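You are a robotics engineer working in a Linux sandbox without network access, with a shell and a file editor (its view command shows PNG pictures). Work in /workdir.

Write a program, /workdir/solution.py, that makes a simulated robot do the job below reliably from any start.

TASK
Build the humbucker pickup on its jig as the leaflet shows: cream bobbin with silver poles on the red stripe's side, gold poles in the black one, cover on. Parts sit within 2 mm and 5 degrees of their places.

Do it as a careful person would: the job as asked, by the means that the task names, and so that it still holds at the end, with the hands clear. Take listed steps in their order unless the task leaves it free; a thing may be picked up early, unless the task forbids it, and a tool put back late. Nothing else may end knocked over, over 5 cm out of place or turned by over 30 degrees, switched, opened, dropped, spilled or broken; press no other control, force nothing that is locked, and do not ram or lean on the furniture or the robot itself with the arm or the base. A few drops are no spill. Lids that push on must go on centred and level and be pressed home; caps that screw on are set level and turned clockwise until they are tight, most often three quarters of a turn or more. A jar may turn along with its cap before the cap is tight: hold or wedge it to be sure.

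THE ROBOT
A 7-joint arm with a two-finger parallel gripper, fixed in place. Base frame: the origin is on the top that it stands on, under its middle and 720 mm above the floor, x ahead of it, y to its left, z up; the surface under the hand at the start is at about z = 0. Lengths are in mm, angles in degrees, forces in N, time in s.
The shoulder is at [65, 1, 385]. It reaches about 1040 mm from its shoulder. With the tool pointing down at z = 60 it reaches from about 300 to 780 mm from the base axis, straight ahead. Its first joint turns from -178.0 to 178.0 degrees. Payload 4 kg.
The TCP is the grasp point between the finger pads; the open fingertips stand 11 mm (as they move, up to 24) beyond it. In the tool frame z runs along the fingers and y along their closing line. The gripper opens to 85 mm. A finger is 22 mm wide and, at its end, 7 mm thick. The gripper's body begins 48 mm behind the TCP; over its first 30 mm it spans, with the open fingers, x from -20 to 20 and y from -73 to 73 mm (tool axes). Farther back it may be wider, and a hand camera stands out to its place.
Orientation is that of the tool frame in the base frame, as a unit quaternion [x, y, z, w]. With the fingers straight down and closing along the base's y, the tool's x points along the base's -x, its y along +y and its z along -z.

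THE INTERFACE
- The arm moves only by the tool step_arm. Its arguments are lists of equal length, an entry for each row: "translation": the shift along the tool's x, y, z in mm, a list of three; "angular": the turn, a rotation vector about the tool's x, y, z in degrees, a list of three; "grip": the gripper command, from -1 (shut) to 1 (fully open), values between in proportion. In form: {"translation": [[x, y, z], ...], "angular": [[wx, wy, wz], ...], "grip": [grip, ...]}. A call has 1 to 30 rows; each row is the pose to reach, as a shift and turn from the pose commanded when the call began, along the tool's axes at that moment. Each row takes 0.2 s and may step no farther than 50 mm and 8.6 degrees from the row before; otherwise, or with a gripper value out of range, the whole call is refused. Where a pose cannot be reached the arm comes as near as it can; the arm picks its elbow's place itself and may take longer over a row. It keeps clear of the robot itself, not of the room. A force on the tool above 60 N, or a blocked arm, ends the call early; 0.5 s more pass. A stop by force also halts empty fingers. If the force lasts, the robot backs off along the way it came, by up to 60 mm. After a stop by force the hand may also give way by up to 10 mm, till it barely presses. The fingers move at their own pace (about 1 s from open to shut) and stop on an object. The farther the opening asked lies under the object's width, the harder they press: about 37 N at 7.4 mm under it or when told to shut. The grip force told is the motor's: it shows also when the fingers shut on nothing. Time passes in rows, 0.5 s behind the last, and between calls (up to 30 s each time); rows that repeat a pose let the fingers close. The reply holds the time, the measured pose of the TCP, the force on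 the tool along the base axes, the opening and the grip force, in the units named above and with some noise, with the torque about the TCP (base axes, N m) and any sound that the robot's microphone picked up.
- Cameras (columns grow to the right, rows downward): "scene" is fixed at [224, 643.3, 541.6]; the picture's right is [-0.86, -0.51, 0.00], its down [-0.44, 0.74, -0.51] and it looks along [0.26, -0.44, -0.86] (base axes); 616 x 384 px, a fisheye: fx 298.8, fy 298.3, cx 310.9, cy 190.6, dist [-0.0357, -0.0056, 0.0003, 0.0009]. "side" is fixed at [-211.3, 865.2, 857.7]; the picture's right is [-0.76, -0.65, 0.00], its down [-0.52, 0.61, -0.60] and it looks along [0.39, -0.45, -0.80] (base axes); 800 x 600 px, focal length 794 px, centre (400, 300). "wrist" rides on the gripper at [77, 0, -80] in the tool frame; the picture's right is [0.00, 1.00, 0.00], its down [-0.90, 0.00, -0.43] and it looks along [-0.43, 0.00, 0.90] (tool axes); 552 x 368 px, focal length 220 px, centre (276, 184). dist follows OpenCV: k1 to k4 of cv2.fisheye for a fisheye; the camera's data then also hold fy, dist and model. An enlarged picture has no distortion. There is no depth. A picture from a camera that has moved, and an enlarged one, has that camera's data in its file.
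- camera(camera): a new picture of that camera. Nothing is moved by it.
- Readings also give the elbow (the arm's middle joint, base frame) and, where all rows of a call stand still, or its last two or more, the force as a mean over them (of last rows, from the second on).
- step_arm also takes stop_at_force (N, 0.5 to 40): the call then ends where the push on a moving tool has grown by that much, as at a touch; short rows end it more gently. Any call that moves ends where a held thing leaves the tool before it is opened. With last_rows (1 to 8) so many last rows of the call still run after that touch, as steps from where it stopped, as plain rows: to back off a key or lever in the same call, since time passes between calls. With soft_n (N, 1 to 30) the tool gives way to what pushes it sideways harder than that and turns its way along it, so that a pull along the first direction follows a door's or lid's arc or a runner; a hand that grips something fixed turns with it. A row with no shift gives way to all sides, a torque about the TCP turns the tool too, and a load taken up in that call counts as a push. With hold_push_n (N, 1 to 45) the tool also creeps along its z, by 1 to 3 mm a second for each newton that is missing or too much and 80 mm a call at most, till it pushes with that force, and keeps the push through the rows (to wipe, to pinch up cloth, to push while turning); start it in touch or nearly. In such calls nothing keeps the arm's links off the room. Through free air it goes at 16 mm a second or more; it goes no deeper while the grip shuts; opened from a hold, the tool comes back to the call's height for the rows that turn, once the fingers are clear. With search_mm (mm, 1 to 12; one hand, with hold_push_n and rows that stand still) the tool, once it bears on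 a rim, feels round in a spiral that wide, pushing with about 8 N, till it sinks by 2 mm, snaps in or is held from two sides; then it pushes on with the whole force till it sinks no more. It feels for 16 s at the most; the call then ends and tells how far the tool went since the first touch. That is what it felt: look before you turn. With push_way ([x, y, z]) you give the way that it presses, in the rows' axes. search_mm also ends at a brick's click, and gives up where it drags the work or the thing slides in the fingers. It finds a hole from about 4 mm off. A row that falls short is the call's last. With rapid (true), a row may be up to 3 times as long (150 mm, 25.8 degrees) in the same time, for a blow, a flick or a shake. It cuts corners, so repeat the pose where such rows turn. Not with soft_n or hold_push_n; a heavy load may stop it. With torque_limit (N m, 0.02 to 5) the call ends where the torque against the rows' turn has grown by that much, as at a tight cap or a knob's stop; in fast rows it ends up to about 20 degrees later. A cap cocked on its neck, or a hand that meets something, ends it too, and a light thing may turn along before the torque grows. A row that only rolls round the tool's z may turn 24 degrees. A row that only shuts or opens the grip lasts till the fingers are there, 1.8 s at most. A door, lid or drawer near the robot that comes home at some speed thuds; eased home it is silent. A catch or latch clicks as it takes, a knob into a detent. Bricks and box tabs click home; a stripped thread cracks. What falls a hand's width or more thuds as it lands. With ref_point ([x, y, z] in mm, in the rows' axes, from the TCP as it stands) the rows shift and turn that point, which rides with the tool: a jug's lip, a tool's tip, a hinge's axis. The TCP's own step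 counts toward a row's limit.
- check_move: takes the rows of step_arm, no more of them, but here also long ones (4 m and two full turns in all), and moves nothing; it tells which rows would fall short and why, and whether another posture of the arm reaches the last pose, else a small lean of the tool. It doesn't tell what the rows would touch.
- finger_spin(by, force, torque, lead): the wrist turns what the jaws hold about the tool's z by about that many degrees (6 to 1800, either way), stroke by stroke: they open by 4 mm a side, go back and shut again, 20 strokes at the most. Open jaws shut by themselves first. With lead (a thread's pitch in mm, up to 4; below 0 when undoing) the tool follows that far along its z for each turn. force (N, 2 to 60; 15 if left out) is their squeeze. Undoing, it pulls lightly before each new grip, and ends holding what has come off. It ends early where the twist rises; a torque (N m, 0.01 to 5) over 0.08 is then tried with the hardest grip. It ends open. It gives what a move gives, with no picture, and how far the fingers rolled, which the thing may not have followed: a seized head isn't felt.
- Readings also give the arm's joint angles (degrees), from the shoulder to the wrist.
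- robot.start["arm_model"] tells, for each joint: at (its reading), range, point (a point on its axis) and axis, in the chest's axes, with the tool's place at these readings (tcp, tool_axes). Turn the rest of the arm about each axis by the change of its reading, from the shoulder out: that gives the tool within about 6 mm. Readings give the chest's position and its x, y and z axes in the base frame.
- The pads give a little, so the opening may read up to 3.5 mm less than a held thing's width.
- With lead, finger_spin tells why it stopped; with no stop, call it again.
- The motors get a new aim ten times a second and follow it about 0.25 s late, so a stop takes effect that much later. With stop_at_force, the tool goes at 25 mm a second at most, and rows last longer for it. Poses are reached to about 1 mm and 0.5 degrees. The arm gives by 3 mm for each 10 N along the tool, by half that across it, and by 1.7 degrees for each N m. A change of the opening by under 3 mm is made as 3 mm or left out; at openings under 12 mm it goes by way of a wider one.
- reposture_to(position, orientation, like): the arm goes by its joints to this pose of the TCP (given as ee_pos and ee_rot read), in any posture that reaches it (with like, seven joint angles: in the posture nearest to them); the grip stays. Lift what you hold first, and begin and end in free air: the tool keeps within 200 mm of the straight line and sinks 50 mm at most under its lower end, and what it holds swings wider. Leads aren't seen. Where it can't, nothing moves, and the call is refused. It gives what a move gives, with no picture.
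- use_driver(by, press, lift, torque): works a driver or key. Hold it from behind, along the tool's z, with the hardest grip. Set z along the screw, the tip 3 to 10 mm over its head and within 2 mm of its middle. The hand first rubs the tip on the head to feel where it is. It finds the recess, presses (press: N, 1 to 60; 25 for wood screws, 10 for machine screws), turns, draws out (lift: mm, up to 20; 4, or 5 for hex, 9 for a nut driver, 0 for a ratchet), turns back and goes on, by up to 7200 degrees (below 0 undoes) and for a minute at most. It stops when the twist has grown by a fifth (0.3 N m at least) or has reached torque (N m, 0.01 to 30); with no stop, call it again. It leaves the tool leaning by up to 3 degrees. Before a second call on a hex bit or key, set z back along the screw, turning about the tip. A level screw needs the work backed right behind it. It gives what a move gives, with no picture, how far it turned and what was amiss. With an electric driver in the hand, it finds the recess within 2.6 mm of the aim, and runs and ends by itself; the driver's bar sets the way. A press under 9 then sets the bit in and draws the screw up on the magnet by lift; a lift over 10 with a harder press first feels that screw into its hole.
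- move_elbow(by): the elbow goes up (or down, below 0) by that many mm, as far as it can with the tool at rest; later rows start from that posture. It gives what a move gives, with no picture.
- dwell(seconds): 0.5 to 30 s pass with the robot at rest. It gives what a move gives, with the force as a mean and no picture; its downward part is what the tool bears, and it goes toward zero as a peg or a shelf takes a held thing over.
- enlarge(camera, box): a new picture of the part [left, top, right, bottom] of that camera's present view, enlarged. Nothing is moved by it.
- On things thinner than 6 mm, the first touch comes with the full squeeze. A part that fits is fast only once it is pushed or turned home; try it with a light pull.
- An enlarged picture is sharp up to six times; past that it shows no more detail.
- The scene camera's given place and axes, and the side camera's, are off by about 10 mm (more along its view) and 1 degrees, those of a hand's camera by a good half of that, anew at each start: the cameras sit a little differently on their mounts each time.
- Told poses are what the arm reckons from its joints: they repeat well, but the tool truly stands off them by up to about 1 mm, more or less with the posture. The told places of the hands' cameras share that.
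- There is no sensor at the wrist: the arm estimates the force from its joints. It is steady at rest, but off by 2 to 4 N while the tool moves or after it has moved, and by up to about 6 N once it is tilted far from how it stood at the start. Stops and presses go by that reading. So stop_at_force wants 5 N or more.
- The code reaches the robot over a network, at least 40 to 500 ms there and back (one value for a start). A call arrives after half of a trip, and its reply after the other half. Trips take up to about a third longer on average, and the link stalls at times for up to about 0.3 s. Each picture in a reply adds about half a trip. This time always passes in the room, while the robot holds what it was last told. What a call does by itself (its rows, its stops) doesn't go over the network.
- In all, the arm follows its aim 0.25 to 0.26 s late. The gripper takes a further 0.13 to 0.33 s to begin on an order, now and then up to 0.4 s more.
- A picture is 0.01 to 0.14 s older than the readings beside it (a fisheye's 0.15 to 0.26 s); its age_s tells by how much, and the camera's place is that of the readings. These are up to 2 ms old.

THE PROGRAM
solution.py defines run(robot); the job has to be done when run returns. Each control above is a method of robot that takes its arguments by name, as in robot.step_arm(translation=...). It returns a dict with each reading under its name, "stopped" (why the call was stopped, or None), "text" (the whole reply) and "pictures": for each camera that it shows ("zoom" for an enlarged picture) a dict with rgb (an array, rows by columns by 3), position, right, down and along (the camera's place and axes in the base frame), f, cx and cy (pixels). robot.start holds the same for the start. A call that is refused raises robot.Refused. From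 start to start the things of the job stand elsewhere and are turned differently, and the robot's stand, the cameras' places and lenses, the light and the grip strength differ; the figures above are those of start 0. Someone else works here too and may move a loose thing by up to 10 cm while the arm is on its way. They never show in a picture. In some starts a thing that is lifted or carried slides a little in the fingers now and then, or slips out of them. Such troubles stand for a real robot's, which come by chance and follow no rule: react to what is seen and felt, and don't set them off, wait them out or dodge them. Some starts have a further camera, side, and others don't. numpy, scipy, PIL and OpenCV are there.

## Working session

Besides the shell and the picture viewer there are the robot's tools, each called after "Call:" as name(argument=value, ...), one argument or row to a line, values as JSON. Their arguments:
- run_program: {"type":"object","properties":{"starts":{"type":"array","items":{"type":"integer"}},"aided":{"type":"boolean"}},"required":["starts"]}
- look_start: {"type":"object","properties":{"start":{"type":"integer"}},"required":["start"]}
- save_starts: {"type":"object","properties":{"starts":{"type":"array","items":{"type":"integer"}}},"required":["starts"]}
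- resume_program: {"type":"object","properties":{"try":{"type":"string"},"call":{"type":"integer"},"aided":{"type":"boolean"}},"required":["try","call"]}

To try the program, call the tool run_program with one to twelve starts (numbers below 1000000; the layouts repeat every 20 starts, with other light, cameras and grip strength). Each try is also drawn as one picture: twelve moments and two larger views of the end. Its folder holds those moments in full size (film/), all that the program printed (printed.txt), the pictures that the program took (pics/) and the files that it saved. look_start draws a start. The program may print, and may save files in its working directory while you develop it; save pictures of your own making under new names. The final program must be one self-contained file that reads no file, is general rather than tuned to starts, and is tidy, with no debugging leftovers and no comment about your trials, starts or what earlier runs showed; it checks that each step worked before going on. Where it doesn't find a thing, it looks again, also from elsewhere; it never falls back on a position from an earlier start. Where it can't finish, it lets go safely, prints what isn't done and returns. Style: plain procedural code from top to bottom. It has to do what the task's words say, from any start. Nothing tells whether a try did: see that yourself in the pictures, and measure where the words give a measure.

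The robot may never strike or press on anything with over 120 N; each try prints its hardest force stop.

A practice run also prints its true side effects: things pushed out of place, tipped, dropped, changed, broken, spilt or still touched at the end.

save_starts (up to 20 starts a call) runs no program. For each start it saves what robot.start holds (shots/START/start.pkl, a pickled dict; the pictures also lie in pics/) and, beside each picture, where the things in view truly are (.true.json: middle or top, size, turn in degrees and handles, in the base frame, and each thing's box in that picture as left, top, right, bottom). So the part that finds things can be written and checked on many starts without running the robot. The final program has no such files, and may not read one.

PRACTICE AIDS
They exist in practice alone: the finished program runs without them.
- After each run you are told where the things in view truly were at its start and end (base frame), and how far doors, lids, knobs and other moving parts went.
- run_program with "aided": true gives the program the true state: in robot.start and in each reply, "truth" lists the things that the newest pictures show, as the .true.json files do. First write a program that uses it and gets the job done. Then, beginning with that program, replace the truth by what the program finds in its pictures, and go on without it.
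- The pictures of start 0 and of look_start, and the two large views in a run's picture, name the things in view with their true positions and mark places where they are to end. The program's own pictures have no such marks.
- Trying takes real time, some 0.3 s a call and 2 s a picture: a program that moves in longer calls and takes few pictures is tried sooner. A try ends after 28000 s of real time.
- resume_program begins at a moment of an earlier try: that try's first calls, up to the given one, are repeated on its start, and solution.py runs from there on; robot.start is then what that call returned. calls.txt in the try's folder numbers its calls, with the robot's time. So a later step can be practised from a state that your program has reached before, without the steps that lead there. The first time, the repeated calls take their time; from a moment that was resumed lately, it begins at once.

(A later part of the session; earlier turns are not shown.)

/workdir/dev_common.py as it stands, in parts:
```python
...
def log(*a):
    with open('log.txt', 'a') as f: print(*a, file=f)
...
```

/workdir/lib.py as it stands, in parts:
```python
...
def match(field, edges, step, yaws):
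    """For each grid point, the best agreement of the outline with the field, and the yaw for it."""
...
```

Call:
run_program(
  starts=[3,18,11,14,16,17,35,25,27,29,32,39],
  aided=true,
)

```text
start 3: the program ran to its end; ended at 730 s after 408 calls; force stops 0; side effects: none; picture: runs/017_start3/film.png
truly, at the start (base frame, mm): brass baseplate middle [80.0, 255.0, 25.0], turned -90.0 degrees; wound cream bobbin middle [165.0, 226.0, 16.0], turned 31.0 degrees; wound black bobbin middle [225.0, 487.0, 16.0], turned 93.0 degrees; silver pole piece middle [67.0, 649.0, 23.0], turned -90.0 degrees; silver pole piece middle [138.0, 645.0, 19.0], turned 169.0 degrees; silver pole piece middle [117.0, 515.0, 19.0], turned 119.0 degrees; silver pole piece middle [60.0, 408.0, 19.0], turned -40.0 degrees; gold pole piece middle [156.0, 529.0, 19.0], turned 75.0 degrees; gold pole piece middle [67.0, 613.0, 23.0], turned -90.0 degrees; gold pole piece middle [58.0, 499.0, 19.0], turned -61.0 degrees; gold pole piece middle [-16.0, 328.0, 10.0], turned -81.0 degrees; black pickup cover middle [195.0, 595.0, 17.0], turned -90.0 degrees
truly, at the end (base frame, mm): brass baseplate middle [130.0, 421.0, 36.0], turned -90.0 degrees; wound cream bobbin middle [119.0, 421.0, 39.0], turned 90.0 degrees; wound black bobbin middle [141.0, 421.0, 39.0], turned 90.0 degrees; silver pole piece middle [119.0, 412.0, 42.0], turned -90.0 degrees; silver pole piece middle [119.0, 431.0, 42.0], turned 163.0 degrees; silver pole piece middle [119.0, 393.0, 42.0], turned 116.0 degrees; silver pole piece middle [119.0, 450.0, 42.0], turned 43.0 degrees; gold pole piece middle [141.0, 450.0, 42.0], turned 165.0 degrees; gold pole piece middle [141.0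, 393.0, 42.0], turned -105.0 degrees; gold pole piece middle [142.0, 411.0, 42.0], turned -77.0 degrees; gold pole piece middle [141.0, 431.0, 42.0], turned -41.0 degrees; black pickup cover middle [130.0, 421.0, 41.0], turned -90.0 degrees; pickup jig middle [130.0, 420.0, 24.0], turned -90.0 degrees; pickup parts board middle [140.0, 420.0, 9.0], turned -90.0 degrees; pickup leaflet middle [376.0, 362.0, 133.0], turned -93.0 degrees; blue flannel middle [280.0, -1.0, 17.0], its own corners [[250.0, 72.0, 1.0], [206.0, -28.0, 2.0], [303.0, -97.0, 7.0], [354.0, 79.0, 3.0]], 30% lying open
Trying again: the jig is not where it was.
The pickup is built.

start 18: the program ran to its end; ended at 754 s after 441 calls; force stops 0; side effects: none; picture: runs/017_start18/film.png
truly, at the start (base frame, mm): brass baseplate middle [180.0, 305.0, 25.0], turned -90.0 degrees; wound cream bobbin middle [305.0, 230.0, 16.0], turned -155.0 degrees; wound black bobbin middle [318.0, 320.0, 16.0], turned -3.0 degrees; silver pole piece middle [167.0, 699.0, 23.0], turned -90.0 degrees; silver pole piece middle [244.0, 620.0, 19.0], turned -90.0 degrees; silver pole piece middle [152.0, 430.0, 19.0], turned 60.0 degrees; silver pole piece middle [114.0, 355.0, 10.0], turned 34.0 degrees; gold pole piece middle [209.0, 699.0, 23.0], turned -90.0 degrees; gold pole piece middle [259.0, 591.0, 19.0], turned -128.0 degrees; gold pole piece middle [68.0, 386.0, 10.0], turned -177.0 degrees; gold pole piece middle [129.0, 479.0, 5.0], turned -89.0 degrees; black pickup cover middle [330.0, 585.0, 17.0], turned 2.0 degrees; pickup jig middle [230.0, 470.0, 24.0], turned -90.0 degrees; pickup parts board middle [240.0, 470.0, 9.0], turned -90.0 degrees; pickup leaflet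 middle [490.0, 455.0, 133.0], turned -90.0 degrees
truly, at the end (base frame, mm): brass baseplate middle [230.0, 465.0, 36.0], turned -89.0 degrees; wound cream bobbin middle [219.0, 465.0, 39.0], turned -89.0 degrees; wound black bobbin middle [241.0, 465.0, 39.0], turned 91.0 degrees; silver pole piece middle [219.0, 436.0, 42.0], turned -104.0 degrees; silver pole piece middle [219.0, 475.0, 42.0], turned -14.0 degrees; silver pole piece middle [219.0, 456.0, 42.0], turned 60.0 degrees; silver pole piece middle [218.0, 494.0, 42.0], turned 106.0 degrees; gold pole piece middle [240.0, 494.0, 42.0], turned 0.0 degrees; gold pole piece middle [241.0, 475.0, 42.0], turned -136.0 degrees; gold pole piece middle [241.0, 437.0, 42.0], turned -47.0 degrees; gold pole piece middle [241.0, 456.0, 42.0], turned 106.0 degrees; black pickup cover middle [230.0, 465.0, 41.0], turned 90.0 degrees; pickup jig middle [230.0, 465.0, 24.0], turned -89.0 degrees; pickup parts board middle [240.0, 470.0, 9.0], turned -90.0 degrees; pickup leaflet middle [490.0, 455.0, 133.0], turned -90.0 degrees
Trying again: a move was stopped: stopped in row 3: the held thing left the tool; the commanded pose is now the measured one.
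The pickup is built.

start 11: the program ran to its end; ended at 621 s after 373 calls; force stops 0; side effects: none; picture: runs/017_start11/film.png
truly, at the start (base frame, mm): brass baseplate middle [180.0, 255.0, 25.0], turned -90.0 degrees; wound cream bobbin middle [258.0, 279.0, 16.0], turned -80.0 degrees; wound black bobbin middle [305.0, 255.0, 16.0], turned -90.0 degrees; silver pole piece middle [110.0, 659.0, 10.0], turned -44.0 degrees; silver pole piece middle [241.0, 611.0, 19.0], turned -169.0 degrees; silver pole piece middle [155.0, 393.0, 19.0], turned -58.0 degrees; silver pole piece middle [159.0, 483.0, 19.0], turned 91.0 degrees; gold pole piece middle [130.0, 624.0, 10.0], turned 51.0 degrees; gold pole piece middle [320.0, 690.0, 10.0], turned -157.0 degrees; gold pole piece middle [106.0, 276.0, 10.0], turned -122.0 degrees; gold pole piece middle [209.0, 541.0, 23.0], turned -90.0 degrees; black pickup cover middle [290.0, 564.0, 17.0], turned 82.0 degrees; pickup jig middle [230.0, 420.0, 24.0], turned -90.0 degrees; pickup parts board middle [240.0, 420.0, 9.0], turned -90.0 degrees
truly, at the end (base frame, mm): brass baseplate middle [230.0, 421.0, 36.0], turned -90.0 degrees; wound cream bobbin middle [219.0, 421.0, 39.0], turned -90.0 degrees; wound black bobbin middle [242.0, 421.0, 39.0], turned -90.0 degrees; silver pole piece middle [219.0, 393.0, 42.0], turned -53.0 degrees; silver pole piece middle [219.0, 449.0, 42.0], turned -75.0 degrees; silver pole piece middle [219.0, 411.0, 42.0], turned -54.0 degrees; silver pole piece middle [219.0, 430.0, 42.0], turned 75.0 degrees; gold pole piece middle [242.0, 450.0, 42.0], turned 141.0 degrees; gold pole piece middle [241.0, 431.0, 42.0], turned -131.0 degrees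; gold pole piece middle [241.0, 411.0, 42.0], turned -135.0 degrees; gold pole piece middle [242.0, 393.0, 42.0], turned -105.0 degrees; black pickup cover middle [230.0, 421.0, 41.0], turned 90.0 degrees; pickup jig middle [230.0, 420.0, 24.0], turned -90.0 degrees; pickup parts board middle [240.0, 420.0, 9.0], turned -90.0 degrees; pickup leaflet middle [488.0, 339.0, 133.0], turned -94.0 degrees; blue flannel middle [380.0, -1.0, 17.0], its own corners [[350.0, 72.0, 1.0], [306.0, -28.0, 2.0], [403.0, -97.0, 7.0], [454.0, 79.0, 3.0]], 30% lying open
The pickup is built.

start 14: the program ran to its end; ended at 506 s after 350 calls; force stops 0; side effects: none; picture: runs/017_start14/film.png
truly, at the start (base frame, mm): brass baseplate middle [124.0, -237.0, 25.0], turned 135.0 degrees; wound cream bobbin middle [-8.0, -275.0, 16.0], turned -154.0 degrees; wound black bobbin middle [97.0, -400.0, 16.0], turned -44.0 degrees; silver pole piece middle [445.0, -488.0, 10.0], turned 10.0 degrees; silver pole piece middle [320.0, -544.0, 19.0], turned -78.0 degrees; silver pole piece middle [314.0, -420.0, 19.0], turned 99.0 degrees; silver pole piece middle [346.0, -385.0, 10.0], turned -130.0 degrees; gold pole piece middle [397.0, -445.0, 10.0], turned -78.0 degrees; gold pole piece middle [327.0, -603.0, 19.0], turned 69.0 degrees; gold pole piece middle [199.0, -241.0, 10.0], turned -10.0 degrees; gold pole piece middle [173.0, -198.0, 10.0], turned -115.0 degrees; black pickup cover middle [250.0, -537.0, 17.0], turned 39.0 degrees; pickup leaflet middle [-57.0, -490.0, 133.0], turned 134.0 degrees; pickup jig middle [205.0, -389.0, 24.0], turned 135.0 degrees; blue flannel middle [-199.0, -197.0, 17.0], its own corners [[-126.0, -228.0, 1.0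], [-166.0, -126.0, 2.0], [-283.0, -145.0, 7.0], [-194.0, -306.0, 3.0]], 30% lying open; pickup parts board middle [198.0, -396.0, 9.0], turned 135.0 degrees
truly, at the end (base frame, mm): brass baseplate middle [206.0, -389.0, 36.0], turned 135.0 degrees; wound cream bobbin middle [214.0, -381.0, 39.0], turned -45.0 degrees; wound black bobbin middle [198.0, -397.0, 39.0], turned -45.0 degrees; silver pole piece middle [208.0, -374.0, 42.0], turned -65.0 degrees; silver pole piece middle [234.0, -401.0, 42.0], turned 3.0 degrees; silver pole piece middle [194.0, -361.0, 42.0], turned 92.0 degrees; silver pole piece middle [221.0, -388.0, 42.0], turned -152.0 degrees; gold pole piece middle [178.0, -377.0, 42.0], turned 3.0 degrees; gold pole piece middle [205.0, -404.0, 42.0], turned 53.0 degrees; gold pole piece middle [219.0, -417.0, 42.0], turned 93.0 degrees; gold pole piece middle [192.0, -390.0, 42.0], turned -80.0 degrees; black pickup cover middle [206.0, -389.0, 41.0], turned 135.0 degrees; pickup jig middle [205.0, -389.0, 24.0], turned 135.0 degrees; pickup parts board middle [198.0, -396.0, 9.0], turned 135.0 degrees; pickup leaflet middle [-57.0, -490.0, 133.0], turned 134.0 degrees; blue flannel middle [-199.0, -197.0, 17.0], its own corners [[-126.0, -228.0, 1.0], [-166.0, -126.0, 2.0], [-283.0, -145.0, 7.0], [-194.0, -306.0, 3.0]], 30% lying open
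The pickup is built.

start 16: the program ran to its end; ended at 662 s after 354 calls; force stops 0; side effects: none; picture: runs/017_start16/film.png
truly, at the start (base frame, mm): brass baseplate middle [130.0, 305.0, 25.0], turned -90.0 degrees; wound cream bobbin middle [198.0, 336.0, 16.0], turned -113.0 degrees; wound black bobbin middle [277.0, 468.0, 16.0], turned -60.0 degrees; silver pole piece middle [22.0, 706.0, 10.0], turned -16.0 degrees; silver pole piece middle [201.0, 578.0, 19.0], turned 96.0 degrees; silver pole piece middle [98.0, 404.0, 19.0], turned -74.0 degrees; silver pole piece middle [84.0, 618.0, 10.0], turned 104.0 degrees; gold pole piece middle [190.0, 656.0, 19.0], turned 46.0 degrees; gold pole piece middle [117.0, 663.0, 23.0], turned -90.0 degrees; gold pole piece middle [73.0, 577.0, 10.0], turned 147.0 degrees; gold pole piece middle [91.0, 442.0, 19.0], turned 83.0 degrees; black pickup cover middle [275.0, 625.0, 17.0], turned 43.0 degrees; pickup jig middle [180.0, 470.0, 24.0], turned -90.0 degrees; pickup parts board middle [190.0, 470.0, 9.0], turned -90.0 degrees; pickup leaflet middle [456.0, 446.0, 133.0], turned -89.0 degrees
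truly, at the end (base frame, mm): brass baseplate middle [180.0, 470.0, 36.0], turned -90.0 degrees; wound cream bobbin middle [168.0, 470.0, 39.0], turned -90.0 degrees; wound black bobbin middle [191.0, 470.0, 39.0], turned -90.0 degrees; silver pole piece middle [168.0, 499.0, 42.0], turned 56.0 degrees; silver pole piece middle [168.0, 461.0, 42.0], turned 103.0 degrees; silver pole piece middle [168.0, 480.0, 42.0], turned -75.0 degrees; silver pole piece middle [168.0, 442.0, 42.0], turned -165.0 degrees; gold pole piece middle [191.0, 441.0, 42.0], turned 45.0 degrees; gold pole piece middle [190.0, 499.0, 42.0], turned 0.0 degrees; gold pole piece middle [190.0, 480.0, 42.0], turned 75.0 degrees; gold pole piece middle [190.0, 461.0, 42.0], turned 77.0 degrees; black pickup cover middle [180.0, 470.0, 41.0], turned 90.0 degrees; pickup jig middle [180.0, 470.0, 24.0], turned -90.0 degrees; pickup parts board middle [190.0, 470.0, 9.0], turned -90.0 degrees; pickup leaflet middle [456.0, 446.0, 133.0], turned -89.0 degrees; blue flannel middle [330.0, 49.0, 17.0], its own corners [[300.0, 122.0, 1.0], [256.0, 22.0, 2.0], [353.0, -47.0, 7.0], [404.0, 129.0, 3.0]], 30% lying open
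The pickup is built.

start 17: the program ran to its end; ended at 609 s after 347 calls; force stops 0; side effects: none; picture: runs/017_start17/film.png
truly, at the start (base frame, mm): brass baseplate middle [645.0, -120.0, 25.0], turned 0.0 degrees; wound cream bobbin middle [627.0, -54.0, 16.0], turned -176.0 degrees; wound black bobbin middle [530.0, 36.0, 16.0], turned 82.0 degrees; silver pole piece middle [241.0, -232.0, 10.0], turned 113.0 degrees; silver pole piece middle [295.0, -30.0, 19.0], turned 28.0 degrees; silver pole piece middle [541.0, -141.0, 19.0], turned 174.0 degrees; silver pole piece middle [368.0, -179.0, 10.0], turned 155.0 degrees; gold pole piece middle [307.0, -57.0, 19.0], turned 134.0 degrees; gold pole piece middle [287.0, -133.0, 23.0], turned 0.0 degrees; gold pole piece middle [323.0, -133.0, 23.0], turned 0.0 degrees; gold pole piece middle [468.0, -173.0, 10.0], turned 79.0 degrees; black pickup cover middle [402.0, 33.0, 17.0], turned 2.0 degrees
truly, at the end (base frame, mm): brass baseplate middle [480.0, -70.0, 36.0], turned 0.0 degrees; wound cream bobbin middle [481.0, -81.0, 39.0], turned -180.0 degrees; wound black bobbin middle [481.0, -60.0, 39.0], turned 0.0 degrees; silver pole piece middle [509.0, -82.0, 42.0], turned 168.0 degrees; silver pole piece middle [490.0, -82.0, 42.0], turned 54.0 degrees; silver pole piece middle [471.0, -82.0, 42.0], turned 166.0 degrees; silver pole piece middle [452.0, -82.0, 42.0], turned -109.0 degrees; gold pole piece middle [452.0, -59.0, 42.0], turned 105.0 degrees; gold pole piece middle [509.0, -60.0, 42.0], turned 15.0 degrees; gold pole piece middle [471.0, -60.0, 42.0], turned 15.0 degrees; gold pole piece middle [490.0, -60.0, 42.0], turned 163.0 degrees; black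 pickup cover middle [480.0, -70.0, 41.0], turned 0.0 degrees; pickup jig middle [480.0, -70.0, 24.0], turned 0.0 degrees; pickup parts board middle [480.0, -60.0, 9.0], turned 0.0 degrees; pickup leaflet middle [472.0, 203.0, 133.0], turned -3.0 degrees
The pickup is built.

start 35: the program ran to its end; ended at 764 s after 458 calls; force stops 0; side effects: none; picture: runs/017_start35/film.png
truly, at the start (base frame, mm): brass baseplate middle [18.0, -272.0, 25.0], turned 135.0 degrees; wound cream bobbin middle [-127.0, -288.0, 16.0], turned 19.0 degrees; wound black bobbin middle [-76.0, -332.0, 16.0], turned -152.0 degrees; silver pole piece middle [340.0, -490.0, 10.0], turned -90.0 degrees; silver pole piece middle [312.0, -498.0, 9.0], turned -113.0 degrees; silver pole piece middle [122.0, -327.0, 19.0], turned 55.0 degrees; silver pole piece middle [20.0, -338.0, 19.0], turned -103.0 degrees; gold pole piece middle [276.0, -571.0, 23.0], turned 135.0 degrees; gold pole piece middle [244.0, -668.0, 5.0], turned 45.0 degrees; gold pole piece middle [150.0, -247.0, 10.0], turned -10.0 degrees; gold pole piece middle [131.0, -295.0, 10.0], turned 156.0 degrees; black pickup cover middle [76.0, -540.0, 17.0], turned -66.0 degrees; pickup leaflet middle [-100.0, -602.0, 133.0], turned 139.0 degrees; pickup jig middle [99.0, -424.0, 24.0], turned 135.0 degrees; pickup parts board middle [92.0, -431.0, 9.0], turned 135.0 degrees; blue flannel middle [-305.0, -233.0, 17.0], its own corners [[-232.0, -264.0, 1.0], [-272.0, -161.0, 2.0], [-389.0, -181.0, 7.0], [-300.0, -342.0, 3.0]], 30% lying open
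truly, at the end (base frame, mm): brass baseplate middle [99.0, -425.0, 36.0], turned 135.0 degrees; wound cream bobbin middle [107.0, -417.0, 39.0], turned 135.0 degrees; wound black bobbin middle [92.0, -433.0, 39.0], turned -45.0 degrees; silver pole piece middle [128.0, -437.0, 42.0], turned -27.0 degrees; silver pole piece middle [87.0, -397.0, 42.0], turned -150.0 degrees; silver pole piece middle [114.0, -424.0, 42.0], turned 64.0 degrees; silver pole piece middle [101.0, -411.0, 42.0], turned -92.0 degrees; gold pole piece middle [98.0, -440.0, 42.0], turned 136.0 degrees; gold pole piece middle [72.0, -413.0, 42.0], turned 27.0 degrees; gold pole piece middle [112.0, -453.0, 42.0], turned 87.0 degrees; gold pole piece middle [85.0, -426.0, 42.0], turned 153.0 degrees; black pickup cover middle [99.0, -425.0, 41.0], turned -45.0 degrees; pickup jig middle [99.0, -424.0, 24.0], turned 135.0 degrees; pickup parts board middle [92.0, -431.0, 9.0], turned 135.0 degrees; pickup leaflet middle [-100.0, -602.0, 133.0], turned 139.0 degrees; blue flannel middle [-305.0, -233.0, 17.0], its own corners [[-232.0, -264.0, 1.0], [-272.0, -161.0, 2.0], [-389.0, -181.0, 7.0], [-300.0, -342.0, 3.0]], 30% lying open
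Trying again: no free way was found.
The pickup is built.

start 25: the program ran to its end; ended at 758 s after 511 calls; force stops 0; side effects: none; picture: runs/017_start25/film.png
truly, at the start (base frame, mm): brass baseplate middle [130.0, 305.0, 25.0], turned -90.0 degrees; wound cream bobbin middle [206.0, 245.0, 16.0], turned -98.0 degrees; wound black bobbin middle [303.0, 353.0, 11.0], turned -86.0 degrees; silver pole piece middle [22.0, 703.0, 10.0], turned -174.0 degrees; silver pole piece middle [241.0, 722.0, 19.0], turned -139.0 degrees; silver pole piece middle [186.0, 603.0, 19.0], turned -26.0 degrees; silver pole piece middle [114.0, 427.0, 19.0], turned -41.0 degrees; gold pole piece middle [199.0, 687.0, 19.0], turned 35.0 degrees; gold pole piece middle [64.0, 667.0, 5.0], turned 87.0 degrees; gold pole piece middle [65.0, 595.0, 5.0], turned 91.0 degrees; gold pole piece middle [94.0, 491.0, 19.0], turned 43.0 degrees; black pickup cover middle [271.0, 610.0, 17.0], turned -84.0 degrees; pickup jig middle [180.0, 470.0, 24.0], turned -90.0 degrees; pickup parts board middle [190.0, 470.0, 9.0], turned -90.0 degrees
truly, at the end (base frame, mm): brass baseplate middle [180.0, 470.0, 36.0], turned -90.0 degrees; wound cream bobbin middle [169.0, 470.0, 39.0], turned -90.0 degrees; wound black bobbin middle [191.0, 471.0, 39.0], turned -90.0 degrees; silver pole piece middle [170.0, 461.0, 42.0], turned 160.0 degrees; silver pole piece middle [169.0, 442.0, 42.0], turned -132.0 degrees; silver pole piece middle [169.0, 480.0, 42.0], turned 0.0 degrees; silver pole piece middle [169.0, 499.0, 42.0], turned 43.0 degrees; gold pole piece middle [190.0, 499.0, 42.0], turned 136.0 degrees; gold pole piece middle [191.0, 461.0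, 42.0], turned 135.0 degrees; gold pole piece middle [191.0, 442.0, 42.0], turned 46.0 degrees; gold pole piece middle [191.0, 480.0, 42.0], turned 24.0 degrees; black pickup cover middle [180.0, 471.0, 41.0], turned -90.0 degrees; pickup jig middle [180.0, 470.0, 24.0], turned -90.0 degrees; pickup parts board middle [190.0, 470.0, 9.0], turned -90.0 degrees; pickup leaflet middle [450.0, 491.0, 133.0], turned -92.0 degrees; blue flannel middle [330.0, 49.0, 17.0], its own corners [[300.0, 122.0, 1.0], [256.0, 22.0, 2.0], [353.0, -47.0, 7.0], [404.0, 129.0, 3.0]], 30% lying open
Trying again: the black bobbin is not where it was seen.
Trying again: the silver pole is not seen at its seat.
The pickup is built.

start 27: the program ran to its end; ended at 863 s after 427 calls; force stops 0; side effects: none; picture: runs/017_start27/film.png
truly, at the start (base frame, mm): brass baseplate middle [180.0, 305.0, 25.0], turned -90.0 degrees; wound cream bobbin middle [303.0, 212.0, 16.0], turned 165.0 degrees; wound black bobbin middle [336.0, 517.0, 16.0], turned 84.0 degrees; silver pole piece middle [118.0, 692.0, 5.0], turned 89.0 degrees; silver pole piece middle [238.0, 685.0, 19.0], turned -122.0 degrees; silver pole piece middle [107.0, 396.0, 10.0], turned -4.0 degrees; silver pole piece middle [158.0, 565.0, 19.0], turned -117.0 degrees; gold pole piece middle [251.0, 604.0, 19.0], turned -165.0 degrees; gold pole piece middle [246.0, 577.0, 19.0], turned -67.0 degrees; gold pole piece middle [129.0, 597.0, 10.0], turned -118.0 degrees; gold pole piece middle [92.0, 331.0, 10.0], turned 33.0 degrees; black pickup cover middle [295.0, 645.0, 17.0], turned -90.0 degrees
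truly, at the end (base frame, mm): brass baseplate middle [230.0, 470.0, 36.0], turned -90.0 degrees; wound cream bobbin middle [219.0, 470.0, 39.0], turned -90.0 degrees; wound black bobbin middle [242.0, 470.0, 39.0], turned 90.0 degrees; silver pole piece middle [220.0, 441.0, 42.0], turned -134.0 degrees; silver pole piece middle [219.0, 498.0, 42.0], turned 165.0 degrees; silver pole piece middle [220.0, 460.0, 42.0], turned -14.0 degrees; silver pole piece middle [219.0, 479.0, 42.0], turned -106.0 degrees; gold pole piece middle [242.0, 442.0, 42.0], turned -164.0 degrees; gold pole piece middle [241.0, 498.0, 42.0], turned 14.0 degrees; gold pole piece middle [242.0, 461.0, 42.0], turned 165.0 degrees; gold pole piece middle [242.0, 480.0, 42.0], turned 14.0 degrees; black pickup cover middle [231.0, 470.0, 41.0], turned -90.0 degrees; pickup jig middle [230.0, 470.0, 24.0], turned -90.0 degrees; pickup parts board middle [240.0, 470.0, 9.0], turned -90.0 degrees; pickup leaflet middle [507.0, 487.0, 133.0], turned -86.0 degrees
The pickup is built.

start 29: the program ran to its end; ended at 593 s after 396 calls; force stops 0; side effects: none; picture: runs/017_start29/film.png
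truly, at the start (base frame, mm): brass baseplate middle [180.0, 255.0, 25.0], turned -90.0 degrees; wound cream bobbin middle [249.0, 215.0, 16.0], turned 95.0 degrees; wound black bobbin middle [349.0, 197.0, 13.0], turned 103.0 degrees; silver pole piece middle [120.0, 638.0, 10.0], turned 119.0 degrees; silver pole piece middle [209.0, 613.0, 23.0], turned -90.0 degrees; silver pole piece middle [114.0, 265.0, 10.0], turned -151.0 degrees; silver pole piece middle [91.0, 349.0, 10.0], turned -127.0 degrees; gold pole piece middle [236.0, 611.0, 19.0], turned 140.0 degrees; gold pole piece middle [277.0, 559.0, 19.0], turned 75.0 degrees; gold pole piece middle [121.0, 341.0, 10.0], turned 45.0 degrees; gold pole piece middle [119.0, 304.0, 10.0], turned 173.0 degrees; black pickup cover middle [319.0, 644.0, 17.0], turned 33.0 degrees
truly, at the end (base frame, mm): brass baseplate middle [230.0, 420.0, 36.0], turned -90.0 degrees; wound cream bobbin middle [219.0, 420.0, 39.0], turned 90.0 degrees; wound black bobbin middle [241.0, 420.0, 39.0], turned 90.0 degrees; silver pole piece middle [219.0, 411.0, 42.0], turned 117.0 degrees; silver pole piece middle [219.0, 430.0, 42.0], turned -90.0 degrees; silver pole piece middle [219.0, 449.0, 42.0], turned -95.0 degrees; silver pole piece middle [219.0, 392.0, 42.0], turned -129.0 degrees; gold pole piece middle [241.0, 392.0, 42.0], turned 137.0 degrees; gold pole piece middle [241.0, 449.0, 42.0], turned 165.0 degrees; gold pole piece middle [241.0, 430.0, 42.0], turned 45.0 degrees; gold pole piece middle [242.0, 411.0, 42.0], turned 159.0 degrees; black pickup cover middle [230.0, 420.0, 41.0], turned 90.0 degrees; pickup jig middle [230.0, 420.0, 24.0], turned -90.0 degrees; pickup parts board middle [240.0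, 420.0, 9.0], turned -90.0 degrees; pickup leaflet middle [488.0, 368.0, 133.0], turned -91.0 degrees; blue flannel middle [380.0, -1.0, 17.0], its own corners [[350.0, 72.0, 1.0], [306.0, -28.0, 2.0], [403.0, -97.0, 7.0], [454.0, 79.0, 3.0]], 30% lying open
Trying again: a move was stopped: stopped in row 15: the held thing left the tool; the commanded pose is now the measured one.
Trying again: a move was stopped: stopped in row 9: the held thing left the tool; the commanded pose is now the measured one.
The pickup is built.

start 32: the program ran to its end; ended at 625 s after 380 calls; force stops 0; side effects: none; picture: runs/017_start32/film.png
truly, at the start (base frame, mm): brass baseplate middle [272.0, 159.0, 25.0], turned -135.0 degrees; wound cream bobbin middle [318.0, 113.0, 16.0], turned -135.0 degrees; wound black bobbin middle [339.0, 41.0, 16.0], turned -105.0 degrees; silver pole piece middle [542.0, 447.0, 23.0], turned -135.0 degrees; silver pole piece middle [547.0, 325.0, 19.0], turned -159.0 degrees; silver pole piece middle [256.0, 297.0, 10.0], turned 60.0 degrees; silver pole piece middle [366.0, 282.0, 19.0], turned -92.0 degrees; gold pole piece middle [686.0, 310.0, 5.0], turned -141.0 degrees; gold pole piece middle [516.0, 422.0, 23.0], turned -135.0 degrees; gold pole piece middle [271.0, 241.0, 10.0], turned -20.0 degrees; gold pole piece middle [413.0, 371.0, 10.0], turned -129.0 degrees; black pickup cover middle [584.0, 263.0, 17.0], turned -155.0 degrees; pickup jig middle [424.0, 240.0, 24.0], turned -135.0 degrees; pickup parts board middle [431.0, 233.0, 9.0], turned -135.0 degrees
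truly, at the end (base frame, mm): brass baseplate middle [425.0, 241.0, 36.0], turned -135.0 degrees; wound cream bobbin middle [417.0, 248.0, 39.0], turned -135.0 degrees; wound black bobbin middle [432.0, 232.0, 39.0], turned -135.0 degrees; silver pole piece middle [396.0, 228.0, 42.0], turned -151.0 degrees; silver pole piece middle [437.0, 268.0, 42.0], turned -62.0 degrees; silver pole piece middle [423.0, 255.0, 42.0], turned 44.0 degrees; silver pole piece middle [410.0, 242.0, 42.0], turned -90.0 degrees; gold pole piece middle [412.0, 212.0, 42.0], turned 30.0 degrees; gold pole piece middle [439.0, 239.0, 42.0], turned -150.0 degrees; gold pole piece middle [453.0, 253.0, 42.0], turned 62.0 degrees; gold pole piece middle [426.0, 226.0, 42.0], turned -152.0 degrees; black pickup cover middle [424.0, 240.0, 41.0], turned -135.0 degrees; pickup jig middle [424.0, 241.0, 24.0], turned -135.0 degrees; pickup parts board middle [431.0, 233.0, 9.0], turned -135.0 degrees; pickup leaflet middle [589.0, 26.0, 133.0], turned -131.0 degrees
The pickup is built.

start 39: the program ran to its end; ended at 673 s after 389 calls; force stops 0; side effects: none; picture: runs/017_start39/film.png
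truly, at the start (base frame, mm): brass baseplate middle [53.0, -237.0, 25.0], turned 135.0 degrees; wound cream bobbin middle [7.0, -283.0, 16.0], turned 135.0 degrees; wound black bobbin middle [-93.0, -322.0, 15.0], turned 163.0 degrees; silver pole piece middle [412.0, -440.0, 10.0], turned 151.0 degrees; silver pole piece middle [269.0, -531.0, 19.0], turned 111.0 degrees; silver pole piece middle [234.0, -336.0, 10.0], turned 8.0 degrees; silver pole piece middle [156.0, -267.0, 5.0], turned -41.0 degrees; gold pole piece middle [216.0, -540.0, 19.0], turned 70.0 degrees; gold pole piece middle [278.0, -607.0, 19.0], turned -94.0 degrees; gold pole piece middle [177.0, -238.0, 10.0], turned 96.0 degrees; gold pole piece middle [253.0, -366.0, 10.0], turned 93.0 degrees; black pickup cover middle [30.0, -439.0, 17.0], turned 160.0 degrees
truly, at the end (base frame, mm): brass baseplate middle [135.0, -389.0, 36.0], turned 135.0 degrees; wound cream bobbin middle [142.0, -382.0, 39.0], turned 135.0 degrees; wound black bobbin middle [126.0, -397.0, 39.0], turned 135.0 degrees; silver pole piece middle [163.0, -402.0, 42.0], turned -150.0 degrees; silver pole piece middle [149.0, -389.0, 42.0], turned 128.0 degrees; silver pole piece middle [135.0, -375.0, 42.0], turned 4.0 degrees; silver pole piece middle [122.0, -362.0, 42.0], turned -43.0 degrees; gold pole piece middle [133.0, -404.0, 42.0], turned 62.0 degrees; gold pole piece middle [106.0, -377.0, 42.0], turned -118.0 degrees; gold pole piece middle [147.0, -418.0, 42.0], turned 176.0 degrees; gold pole piece middle [120.0, -391.0, 42.0], turned 82.0 degrees; black pickup cover middle [134.0, -389.0, 41.0], turned 135.0 degrees; pickup jig middle [134.0, -389.0, 24.0], turned 135.0 degrees; pickup parts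 board middle [127.0, -396.0, 9.0], turned 135.0 degrees; pickup leaflet middle [-76.0, -562.0, 133.0], turned 133.0 degrees; blue flannel middle [-269.0, -197.0, 17.0], its own corners [[-197.0, -228.0, 1.0], [-237.0, -126.0, 2.0], [-354.0, -145.0, 7.0], [-265.0, -306.0, 3.0]], 30% lying open
The pickup is built.
```

```bash
cd /workdir; cp solution.py good_017_dev.py; cp lib.py good_017.py
grep -n "    jig \|^> try_step\|lowered\|^ *! " runs/017_start18/log.txt | cut -c1-150 | awk '/jig (True|False)/{if($0!~/xxx/){print}} !/jig (True|False)/{print}' | sed -n 1,75p
```

```text
60:> try_step t73.5 baseplate
88:    jig True [231.1 469.2   0. ] yaw -90.1 tilt 0.0  | off truth [ 1.1 -0.8 -0. ] yaw -90.0 tilt 0
93:    lowered True  play -3.0 off [-0.81 -0.14 -0.12]
101:    jig True [231.3 469.4   0. ] yaw -90.2 tilt 0.0  | off truth [ 1.3 -0.6 -0. ] yaw -90.0 tilt 0
118:    jig True [231.6 469.3   0. ] yaw -90.1 tilt 0.0  | off truth [ 1.6 -0.7 -0. ] yaw -90.0 tilt 0
122:> try_step t134.2 cream bobbin
146:    jig True [231.3 469.2   0. ] yaw -90.3 tilt 0.0  | off truth [ 1.3 -0.8 -0. ] yaw -90.0 tilt 0
151:    lowered True  play -3.0 off [-1.26  0.26 -0.1 ]
161:    jig True [231.5 469.2   0. ] yaw -90.2 tilt 0.0  | off truth [ 1.5 -0.8 -0. ] yaw -90.0 tilt 0
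179:    jig True [231.7 469.6   0. ] yaw -90.1 tilt 0.0  | off truth [ 1.7 -0.4 -0. ] yaw -90.0 tilt 0
191:> try_step t179.0 black bobbin
218:    jig True [231.3 470.1   0. ] yaw -90.2 tilt 0.0  | off truth [ 1.3  0.1 -0. ] yaw -90.0 tilt 0
223:    lowered True  play 5.0 off [-0.18 -0.31  4.78]
232:    jig True [231.7 470.3   0. ] yaw -90.5 tilt 0.0  | off truth [ 1.7  0.3 -0. ] yaw -90.0 tilt 0
251:    jig True [231.5 470.1   0. ] yaw -90.1 tilt 0.0  | off truth [ 1.5  0.1 -0. ] yaw -90.0 tilt 0
258:> try_step t220.9 silver pole
306:    jig True [231.4 470.2   0. ] yaw -90.3 tilt 0.0  | off truth [ 1.4  0.2 -0. ] yaw -90.0 tilt 0
311:    lowered False  play 4.0 off [-0.54 -0.22 13.85]
323:    jig True [231.4 470.4   0. ] yaw -90.3 tilt 0.0  | off truth [ 1.4  0.4 -0. ] yaw -90.0 tilt 0
330:    lowered True feel play 4.0 off [2.95 0.37 3.25]
340:    jig True [231.8 469.5   0. ] yaw -90.0 tilt 0.0  | off truth [ 1.8 -0.5 -0. ] yaw -90.0 tilt 0
345:> try_step t266.8 silver pole
393:    jig True [231.4 469.3   0. ] yaw -90.2 tilt 0.0  | off truth [ 1.4 -0.7 -0. ] yaw -90.0 tilt 0
398:    lowered False  play 3.0 off [-0.6  -0.34 13.34]
427:    jig True [231.6 469.4   0. ] yaw -90.2 tilt 0.0  | off truth [ 1.6 -0.6 -0. ] yaw -90.0 tilt 0
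434:    lowered True feel play 3.0 off [ 3.83 -2.97  1.59]
446:    jig True [231.4 466.3   0. ] yaw -89.7 tilt 0.0  | off truth [ 1.4  1.3 -0. ] yaw -89.0 tilt 0
451:> try_step t328.8 silver pole
501:    jig True [231.4 466.1   0. ] yaw -89.6 tilt 0.0  | off truth [ 1.4  1.1 -0. ] yaw -89.0 tilt 0
506:    lowered True  play 4.0 off [0.54 0.06 4.24]
516:    jig True [231.4 466.4   0. ] yaw -89.6 tilt 0.0  | off truth [ 1.4  1.4 -0. ] yaw -89.0 tilt 0
521:> try_step t358.2 silver pole
569:    jig True [231.1 466.    0. ] yaw -89.6 tilt 0.0  | off truth [ 1.1  1.  -0. ] yaw -89.0 tilt 0
574:    lowered True  play 3.0 off [0.39 0.53 2.99]
584:    jig True [231.5 466.    0. ] yaw -89.5 tilt 0.0  | off truth [ 1.5  1.  -0. ] yaw -89.0 tilt 0
603:    jig True [231.5 465.1   0. ] yaw -89.4 tilt 0.0  | off truth [ 1.5  0.1 -0. ] yaw -89.0 tilt 0
664:> try_step t405.6 gold pole
710:    jig True [231.2 465.5   0. ] yaw -89.5 tilt 0.0  | off truth [ 1.2  0.5 -0. ] yaw -89.0 tilt 0
715:    lowered False  play 4.0 off [-0.32  0.16 13.31]
746:    jig True [231.2 465.8   0. ] yaw -89.5 tilt 0.0  | off truth [ 1.2  0.8 -0. ] yaw -89.0 tilt 0
753:    lowered True feel play 4.0 off [ 3.19 -0.83  2.99]
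763:    jig True [231.3 464.9   0. ] yaw -89.5 tilt 0.0  | off truth [ 1.3 -0.1 -0. ] yaw -89.0 tilt 0
768:> try_step t453.2 gold pole
795:    jig True [231.1 464.6   0. ] yaw -89.6 tilt 0.0  | off truth [ 1.1 -0.4 -0. ] yaw -89.0 tilt 0
800:    lowered True  play 4.0 off [-0.18  0.34  3.56]
810:    jig True [231.2 464.8   0. ] yaw -89.4 tilt 0.0  | off truth [ 1.2 -0.2 -0. ] yaw -89.0 tilt 0
815:> try_step t483.5 gold pole
831: ! insert: a move was stopped: stopped in row 3: the held thing left the tool; the commanded pose is now the measured one
832:! try_step: a move was stopped: stopped in row 3: the held thing left the tool; the commanded pose is now the measured one
848:> try_step t515.3 gold pole
861:> try_step t528.8 gold pole
927:> try_step t585.1 gold pole
954:    jig True [231.1 465.    0. ] yaw -89.5 tilt 0.0  | off truth [ 1.1 -0.  -0. ] yaw -89.0 tilt 0
959:    lowered True  play 5.0 off [-0.35 -0.42  4.59]
969:    jig True [231.4 464.8   0. ] yaw -89.5 tilt 0.0  | off truth [ 1.4 -0.2 -0. ] yaw -89.0 tilt 0
974:> try_step t616.5 gold pole
1056:> try_step t665.3 gold pole
1083:    jig True [231.4 464.8   0. ] yaw -89.5 tilt 0.0  | off truth [ 1.4 -0.2 -0. ] yaw -89.0 tilt 0
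1088:    lowered True  play 4.0 off [ 0.05 -0.4   4.63]
1098:    jig True [231.4 465.1   0. ] yaw -89.5 tilt 0.0  | off truth [ 1.4  0.1 -0. ] yaw -89.0 tilt 0
1117:    jig True [231.3 464.9   0. ] yaw -89.5 tilt 0.0  | off truth [ 1.3 -0.1 -0. ] yaw -89.0 tilt 0
1162:> try_step t707.4 cover
1190:    jig True [231.3 464.9   0. ] yaw -89.5 tilt 0.0  | off truth [ 1.3 -0.1 -0. ] yaw -89.0 tilt 0
1195:    lowered True  play -3.0 off [ 0.07 -0.37 -0.07]
1207:    jig True [231.2 464.9   0. ] yaw -89.5 tilt 0.0  | off truth [ 1.2 -0.1 -0. ] yaw -89.0 tilt 0
1228:    jig True [231.3 464.6   0. ] yaw -89.6 tilt 0.0  | off truth [ 1.3 -0.4 -0. ] yaw -89.0 tilt 0
```

```bash
cd /workdir && cat > t15.py <<'E'
import re,glob,sys,numpy as np
np.set_printoptions(precision=2,suppress=True,linewidth=200)
tot={}
for f in sorted(g for p in sys.argv[1:] for g in glob.glob(f'/workdir/runs/{p}*/log.txt')):
    name=None; out=[]
    for l in open(f):
        m=re.match(r' > insert t\S+ (.*)',l)
        if m: name=m[1].strip(); k=0
        m=re.match(r'\s+plan .*\'play\'.*yaw (\S+) tilt (\S+)',l)
        if m: yaw,tilt=float(m[1]),float(m[2])
        m=re.match(r'\s+jig True \[.*\] yaw (\S+)',l)
        if m: jy=float(m[1])
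        m=re.match(r'\s+lowered (\w+) (feel)? ?play (\S+) off \[(.*)\]',l)
        if m:
            off=np.array(m[4].split(),float); ok=m[1]=='True'; rel=(yaw-jy+180)%360-180
            key=(name.split()[-1],k); tot.setdefault(key,[0,0]); tot[key][ok]+=1
            if not ok or k: out.append(f"{name[:8]}#{k} {'ok' if ok else 'MISS'} rel{rel:.0f} tilt{tilt:.0f} {off}")
            k+=1
    print(f.split('/')[-2],*out,sep='\n     ' if out else '')
print(tot)
E
python3 t15.py 013 017; sed -n 300,332p runs/017_start18/log.txt | cut -c1-220
```

```text
013_start1
     silver p#0 MISS rel0 tilt8 [ 0.44 -0.25 13.92]
     silver p#1 ok rel0 tilt8 [-0.16  0.01  5.57]
013_start10
     gold pol#0 MISS rel180 tilt0 [ 0.24  0.14 12.23]
     gold pol#1 ok rel180 tilt0 [-0.09  0.12  3.55]
013_start12
013_start15
     silver p#0 MISS rel-180 tilt0 [-0.72  0.29 13.63]
013_start18
     silver p#0 MISS rel180 tilt0 [-0.34  0.13 13.66]
     silver p#1 ok rel180 tilt0 [0.65 0.44 4.33]
     silver p#0 MISS rel180 tilt0 [-0.51 -0.26 13.48]
     silver p#1 ok rel180 tilt0 [ 1.68 -2.37  3.28]
     silver p#0 MISS rel180 tilt0 [-0.66  0.14 13.32]
     silver p#1 ok rel180 tilt0 [0.9  0.13 7.64]
013_start19
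     baseplat#0 MISS rel-180 tilt8 [ 0.15 -0.16  8.8 ]
     baseplat#1 MISS rel-180 tilt8 [ 2.48 -0.29  2.22]
     baseplat#2 ok rel-180 tilt8 [ 0.55  0.41 -0.16]
     black bo#0 MISS rel180 tilt0 [-0.15  0.07  9.84]
     black bo#1 ok rel180 tilt0 [ 1.55 -1.62  4.62]
013_start2
     silver p#0 MISS rel180 tilt0 [-0.87  0.73 13.37]
     silver p#1 ok rel180 tilt0 [0.78 0.3  4.1 ]
     silver p#0 MISS rel180 tilt0 [-0.54  0.25 13.25]
     silver p#1 ok rel180 tilt0 [0.9  0.01 5.25]
     gold pol#0 MISS rel180 tilt0 [-0.52  0.37 13.89]
     gold pol#1 ok rel180 tilt0 [ 5.37 -3.52  4.46]
013_start3
013_start4
013_start5
     silver p#0 MISS rel-180 tilt8 [ 0.26  0.72 13.51]
     silver p#1 ok rel-180 tilt8 [ 0.12 -0.27  5.85]
013_start6
013_start8
     silver p#0 MISS rel-180 tilt0 [-0.71  0.21 13.17]
     silver p#1 ok rel-180 tilt0 [ 0.64 -0.67  3.46]
017_start11
     black bo#0 MISS rel-180 tilt0 [-0.12  0.5   9.57]
     black bo#1 ok rel-180 tilt0 [ 0.58 -0.15  5.81]
     silver p#0 MISS rel180 tilt0 [-0.43  0.07 13.8 ]
     silver p#1 ok rel180 tilt0 [ 3.36 -0.74  3.42]
     silver p#0 MISS rel-180 tilt0 [ 0.11 -0.18 12.82]
     silver p#1 ok rel-180 tilt0 [1.56 0.63 3.24]
     silver p#0 MISS rel-180 tilt0 [-0.42  0.03 12.8 ]
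     silver p#1 ok rel-180 tilt0 [-0.17 -0.01  4.14]
     gold pol#0 MISS rel-179 tilt0 [-0.06  0.53 13.45]
     gold pol#1 ok rel-179 tilt0 [-0.23  0.82  3.65]
017_start14
     silver p#0 MISS rel180 tilt0 [-0.22  0.22 13.66]
     silver p#1 ok rel180 tilt0 [ 0.2  -0.64  3.95]
017_start16
     silver p#0 MISS rel-180 tilt0 [-0.29 -0.18 13.27]
     silver p#1 ok rel-180 tilt0 [ 0.67 -0.    4.22]
     silver p#0 MISS rel180 tilt0 [-0.19 -0.27 13.1 ]
     silver p#1 ok rel180 tilt0 [0.18 0.01 3.81]
     gold pol#0 MISS rel180 tilt0 [-0.43  0.51 13.77]
     gold pol#1 ok rel180 tilt0 [ 0.61 -0.2   4.11]
017_start17
     black bo#0 MISS rel0 tilt0 [0.24 0.18 9.17]
     black bo#1 ok rel0 tilt0 [ 0.13 -0.31  5.04]
017_start18
     silver p#0 MISS rel180 tilt0 [-0.54 -0.22 13.85]
     silver p#1 ok rel180 tilt0 [2.95 0.37 3.25]
     silver p#0 MISS rel180 tilt0 [-0.6  -0.34 13.34]
     silver p#1 ok rel180 tilt0 [ 3.83 -2.97  1.59]
     gold pol#0 MISS rel179 tilt0 [-0.32  0.16 13.31]
     gold pol#1 ok rel179 tilt0 [ 3.19 -0.83  2.99]
017_start25
     silver p#0 MISS rel180 tilt0 [-0.4   0.01 13.65]
     silver p#1 ok rel180 tilt0 [ 3.05 -2.18  3.4 ]
     silver p#0 MISS rel-180 tilt0 [ 0.23  0.38 13.26]
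     silver p#1 ok rel-180 tilt0 [2.37 1.   2.65]
     gold pol#0 MISS rel180 tilt0 [-0.31 -0.19 13.71]
     gold pol#1 ok rel180 tilt0 [ 2.53 -1.36  3.91]
     gold pol#0 MISS rel-180 tilt0 [ 0.16  0.18 13.57]
     gold pol#1 ok rel-180 tilt0 [ 0.03 -0.21  3.73]
017_start27
     gold pol#0 MISS rel-180 tilt0 [-0.16  0.18 13.22]
     gold pol#1 ok rel-180 tilt0 [ 2.46 -1.91  4.18]
     gold pol#0 MISS rel180 tilt0 [-0.3   0.17 13.06]
     gold pol#1 ok rel180 tilt0 [ 0.19 -0.76  5.2 ]
     gold pol#0 MISS rel-180 tilt0 [-0.07 -0.33 12.83]
     gold pol#1 ok rel-180 tilt0 [ 0.4  -0.27  4.81]
017_start29
017_start3
     silver p#0 MISS rel180 tilt0 [-0.71 -0.24 13.68]
     silver p#1 ok rel180 tilt0 [ 0.75 -0.31  3.95]
     silver p#0 MISS rel-180 tilt0 [-0.48  0.28 13.36]
     silver p#1 ok rel-180 tilt0 [0.21 0.03 4.39]
     gold pol#0 MISS rel180 tilt0 [-0.37 -0.13 13.58]
017_start32
017_start35
     cream bo#0 MISS rel-180 tilt0 [-0.25  0.54 11.2 ]
     cream bo#1 ok rel-180 tilt0 [-0.15 -0.18  0.31]
     black bo#0 MISS rel-180 tilt0 [0.04 0.37 8.82]
     black bo#1 ok rel-180 tilt0 [ 0.04 -0.01  6.19]
017_start39
{('baseplate', 0): [1, 22], ('bobbin', 0): [5, 41], ('pole', 0): [32, 152], ('pole', 1): [0, 30], ('cover', 0): [0, 23], ('baseplate', 1): [1, 0], ('baseplate', 2): [0, 1], ('bobbin', 1): [0, 5]}
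   snap #42 ['insert'] f504
  > fit_jig t241.8
     fit assembly #[42] q0.73 moved [-0.09 -0.17  0.    0.    0.   -0.16]
     fit jig #[42] q0.81 moved [ 0.1  -0.05 -0.49 -0.04 -0.32  0.05]
     fit bobbin #[42] q0.93 moved [-0.45  0.53 -0.48  0.    0.    0.2 ]
     fit bobbin #[42] q0.90 moved [-0.13 -0.35 -0.23  0.    0.    0.02]
    jig True [231.4 470.2   0. ] yaw -90.3 tilt 0.0  | off truth [ 1.4  0.2 -0. ] yaw -90.0 tilt 0
  > lower_in t241.8
   send n2 t244.1 [220.5 500.1  95.4] yaw 89.9 tilt 0.2 err [-0.7  0.3  0.5] F[-0.7, 0.4, -1.2] w9.2 q[56, 55, -28, 89, 34, 45, -8]  
   send n4 t245.7 [220.5 500.1  85.4] yaw 89.9 tilt 0.2 err [-0.4 -0.1 -0.3] F[-0.9, -0.8, 0.4] w9.2 q[56, 56, -28, 89, 34, 43, -8]  
   send n13 t248.4 [220.5 500.1  71.4] yaw 89.9 tilt 0.2 err [-0.2  0.5  9.8] F[0.2, -0.1, 1.3] w9.2 q[56, 57, -27, 89, 34, 43, -8] {'stop_at_force': 8} stopped in row 10: the force on the tool changed by as much as was 
    lowered False  play 4.0 off [-0.54 -0.22 13.85]
   send n4 t249.9 [220.3 500.6  95.4] yaw 90.2 tilt 0.2 err [ 0.2 -0.5  0.3] F[-0.4, 0.2, 0.0] w9.2 q[56, 55, -28, 89, 34, 44, -8]  
  > measure_in_hand t249.9
   snap #43 ['measure_in_hand'] f1314
     fit pole #[43] q0.69 moved [-0.09 -0.03 -0.1  -0.04 -0.04  0.  ]
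    in hand True [-0.62  0.31 16.43 -0.06  0.19 -0.  ] silver pole q0.71 [221.1 499.7  78.9] yaw 90.2 tilt 0.2 | off truth [ 1.1 -0.2 -0.7] yaw 110.0 tilt 0
   snap #44 ['insert'] f503
  > fit_jig t249.9
     fit assembly #[44] q0.81 moved [-0.28  0.    0.    0.    0.    0.05]
     fit jig #[44] q0.78 moved [ 0.06  0.04 -0.13 -0.03 -0.46 -0.02]
     fit bobbin #[44] q0.94 moved [-0.15  0.62 -0.38  0.    0.    0.09]
     fit bobbin #[44] q0.91 moved [ 0.05 -0.22 -0.13  0.    0.    0.06]
    jig True [231.4 470.4   0. ] yaw -90.3 tilt 0.0  | off truth [ 1.4  0.4 -0. ] yaw -90.0 tilt 0
  > lower_in t249.9
   send n2 t252.1 [220.6 500.1  95.5] yaw 89.8 tilt 0.2 err [-0.2 -0.1 -0.2] F[0.0, 0.5, 0.1] w9.2 q[56, 55, -28, 89, 33, 44, -8]  
   send n3 t253.5 [220.6 500.1  85.5] yaw 89.8 tilt 0.2 err [-0.  -0.3 -0.1] F[0.1, -2.1, 0.2] w9.2 q[56, 56, -27, 89, 34, 43, -9]  
   send n13 t256.1 [220.6 500.1  71.5] yaw 89.8 tilt 0.2 err [0.4 0.5 9.8] F[0.8, -1.4, 1.7] w9.2 q[56, 57, -27, 89, 34, 43, -9] {'stop_at_force': 8} stopped in row 9: the force on the tool changed by as much as was aske
   send n3 t261.4 [221.  500.6  81.3] yaw 89.7 tilt 0.2 err [ -0.1  -3.5 -11.4] F[0.8, 1.5, 1.3] w9.2 q[57, 57, -26, 90, 34, 41, -9] {'hold_push_n': 8, 'search_mm': 4, 'push_way': [0.002828826017197022, -8.00233668231138
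   send n2 t262.6 [220.9 497.1  70.9] yaw 89.7 tilt 0.1 err [ 0.1  0.  -0.1] F[0.7, 1.2, -0.5] w9.2 q[57, 57, -26, 90, 34, 41, -9]  
    lowered True feel play 4.0 off [2.95 0.37 3.25]
  > let_go t262.6
   send n4 t264.6 [221.  497.1  70.8] yaw 89.7 tilt 0.1 err [0.1 0.  0.1] F[0.7, 0.6, -0.2] w14.8 q[57, 57, -26, 90, 34, 41, -9]  
```

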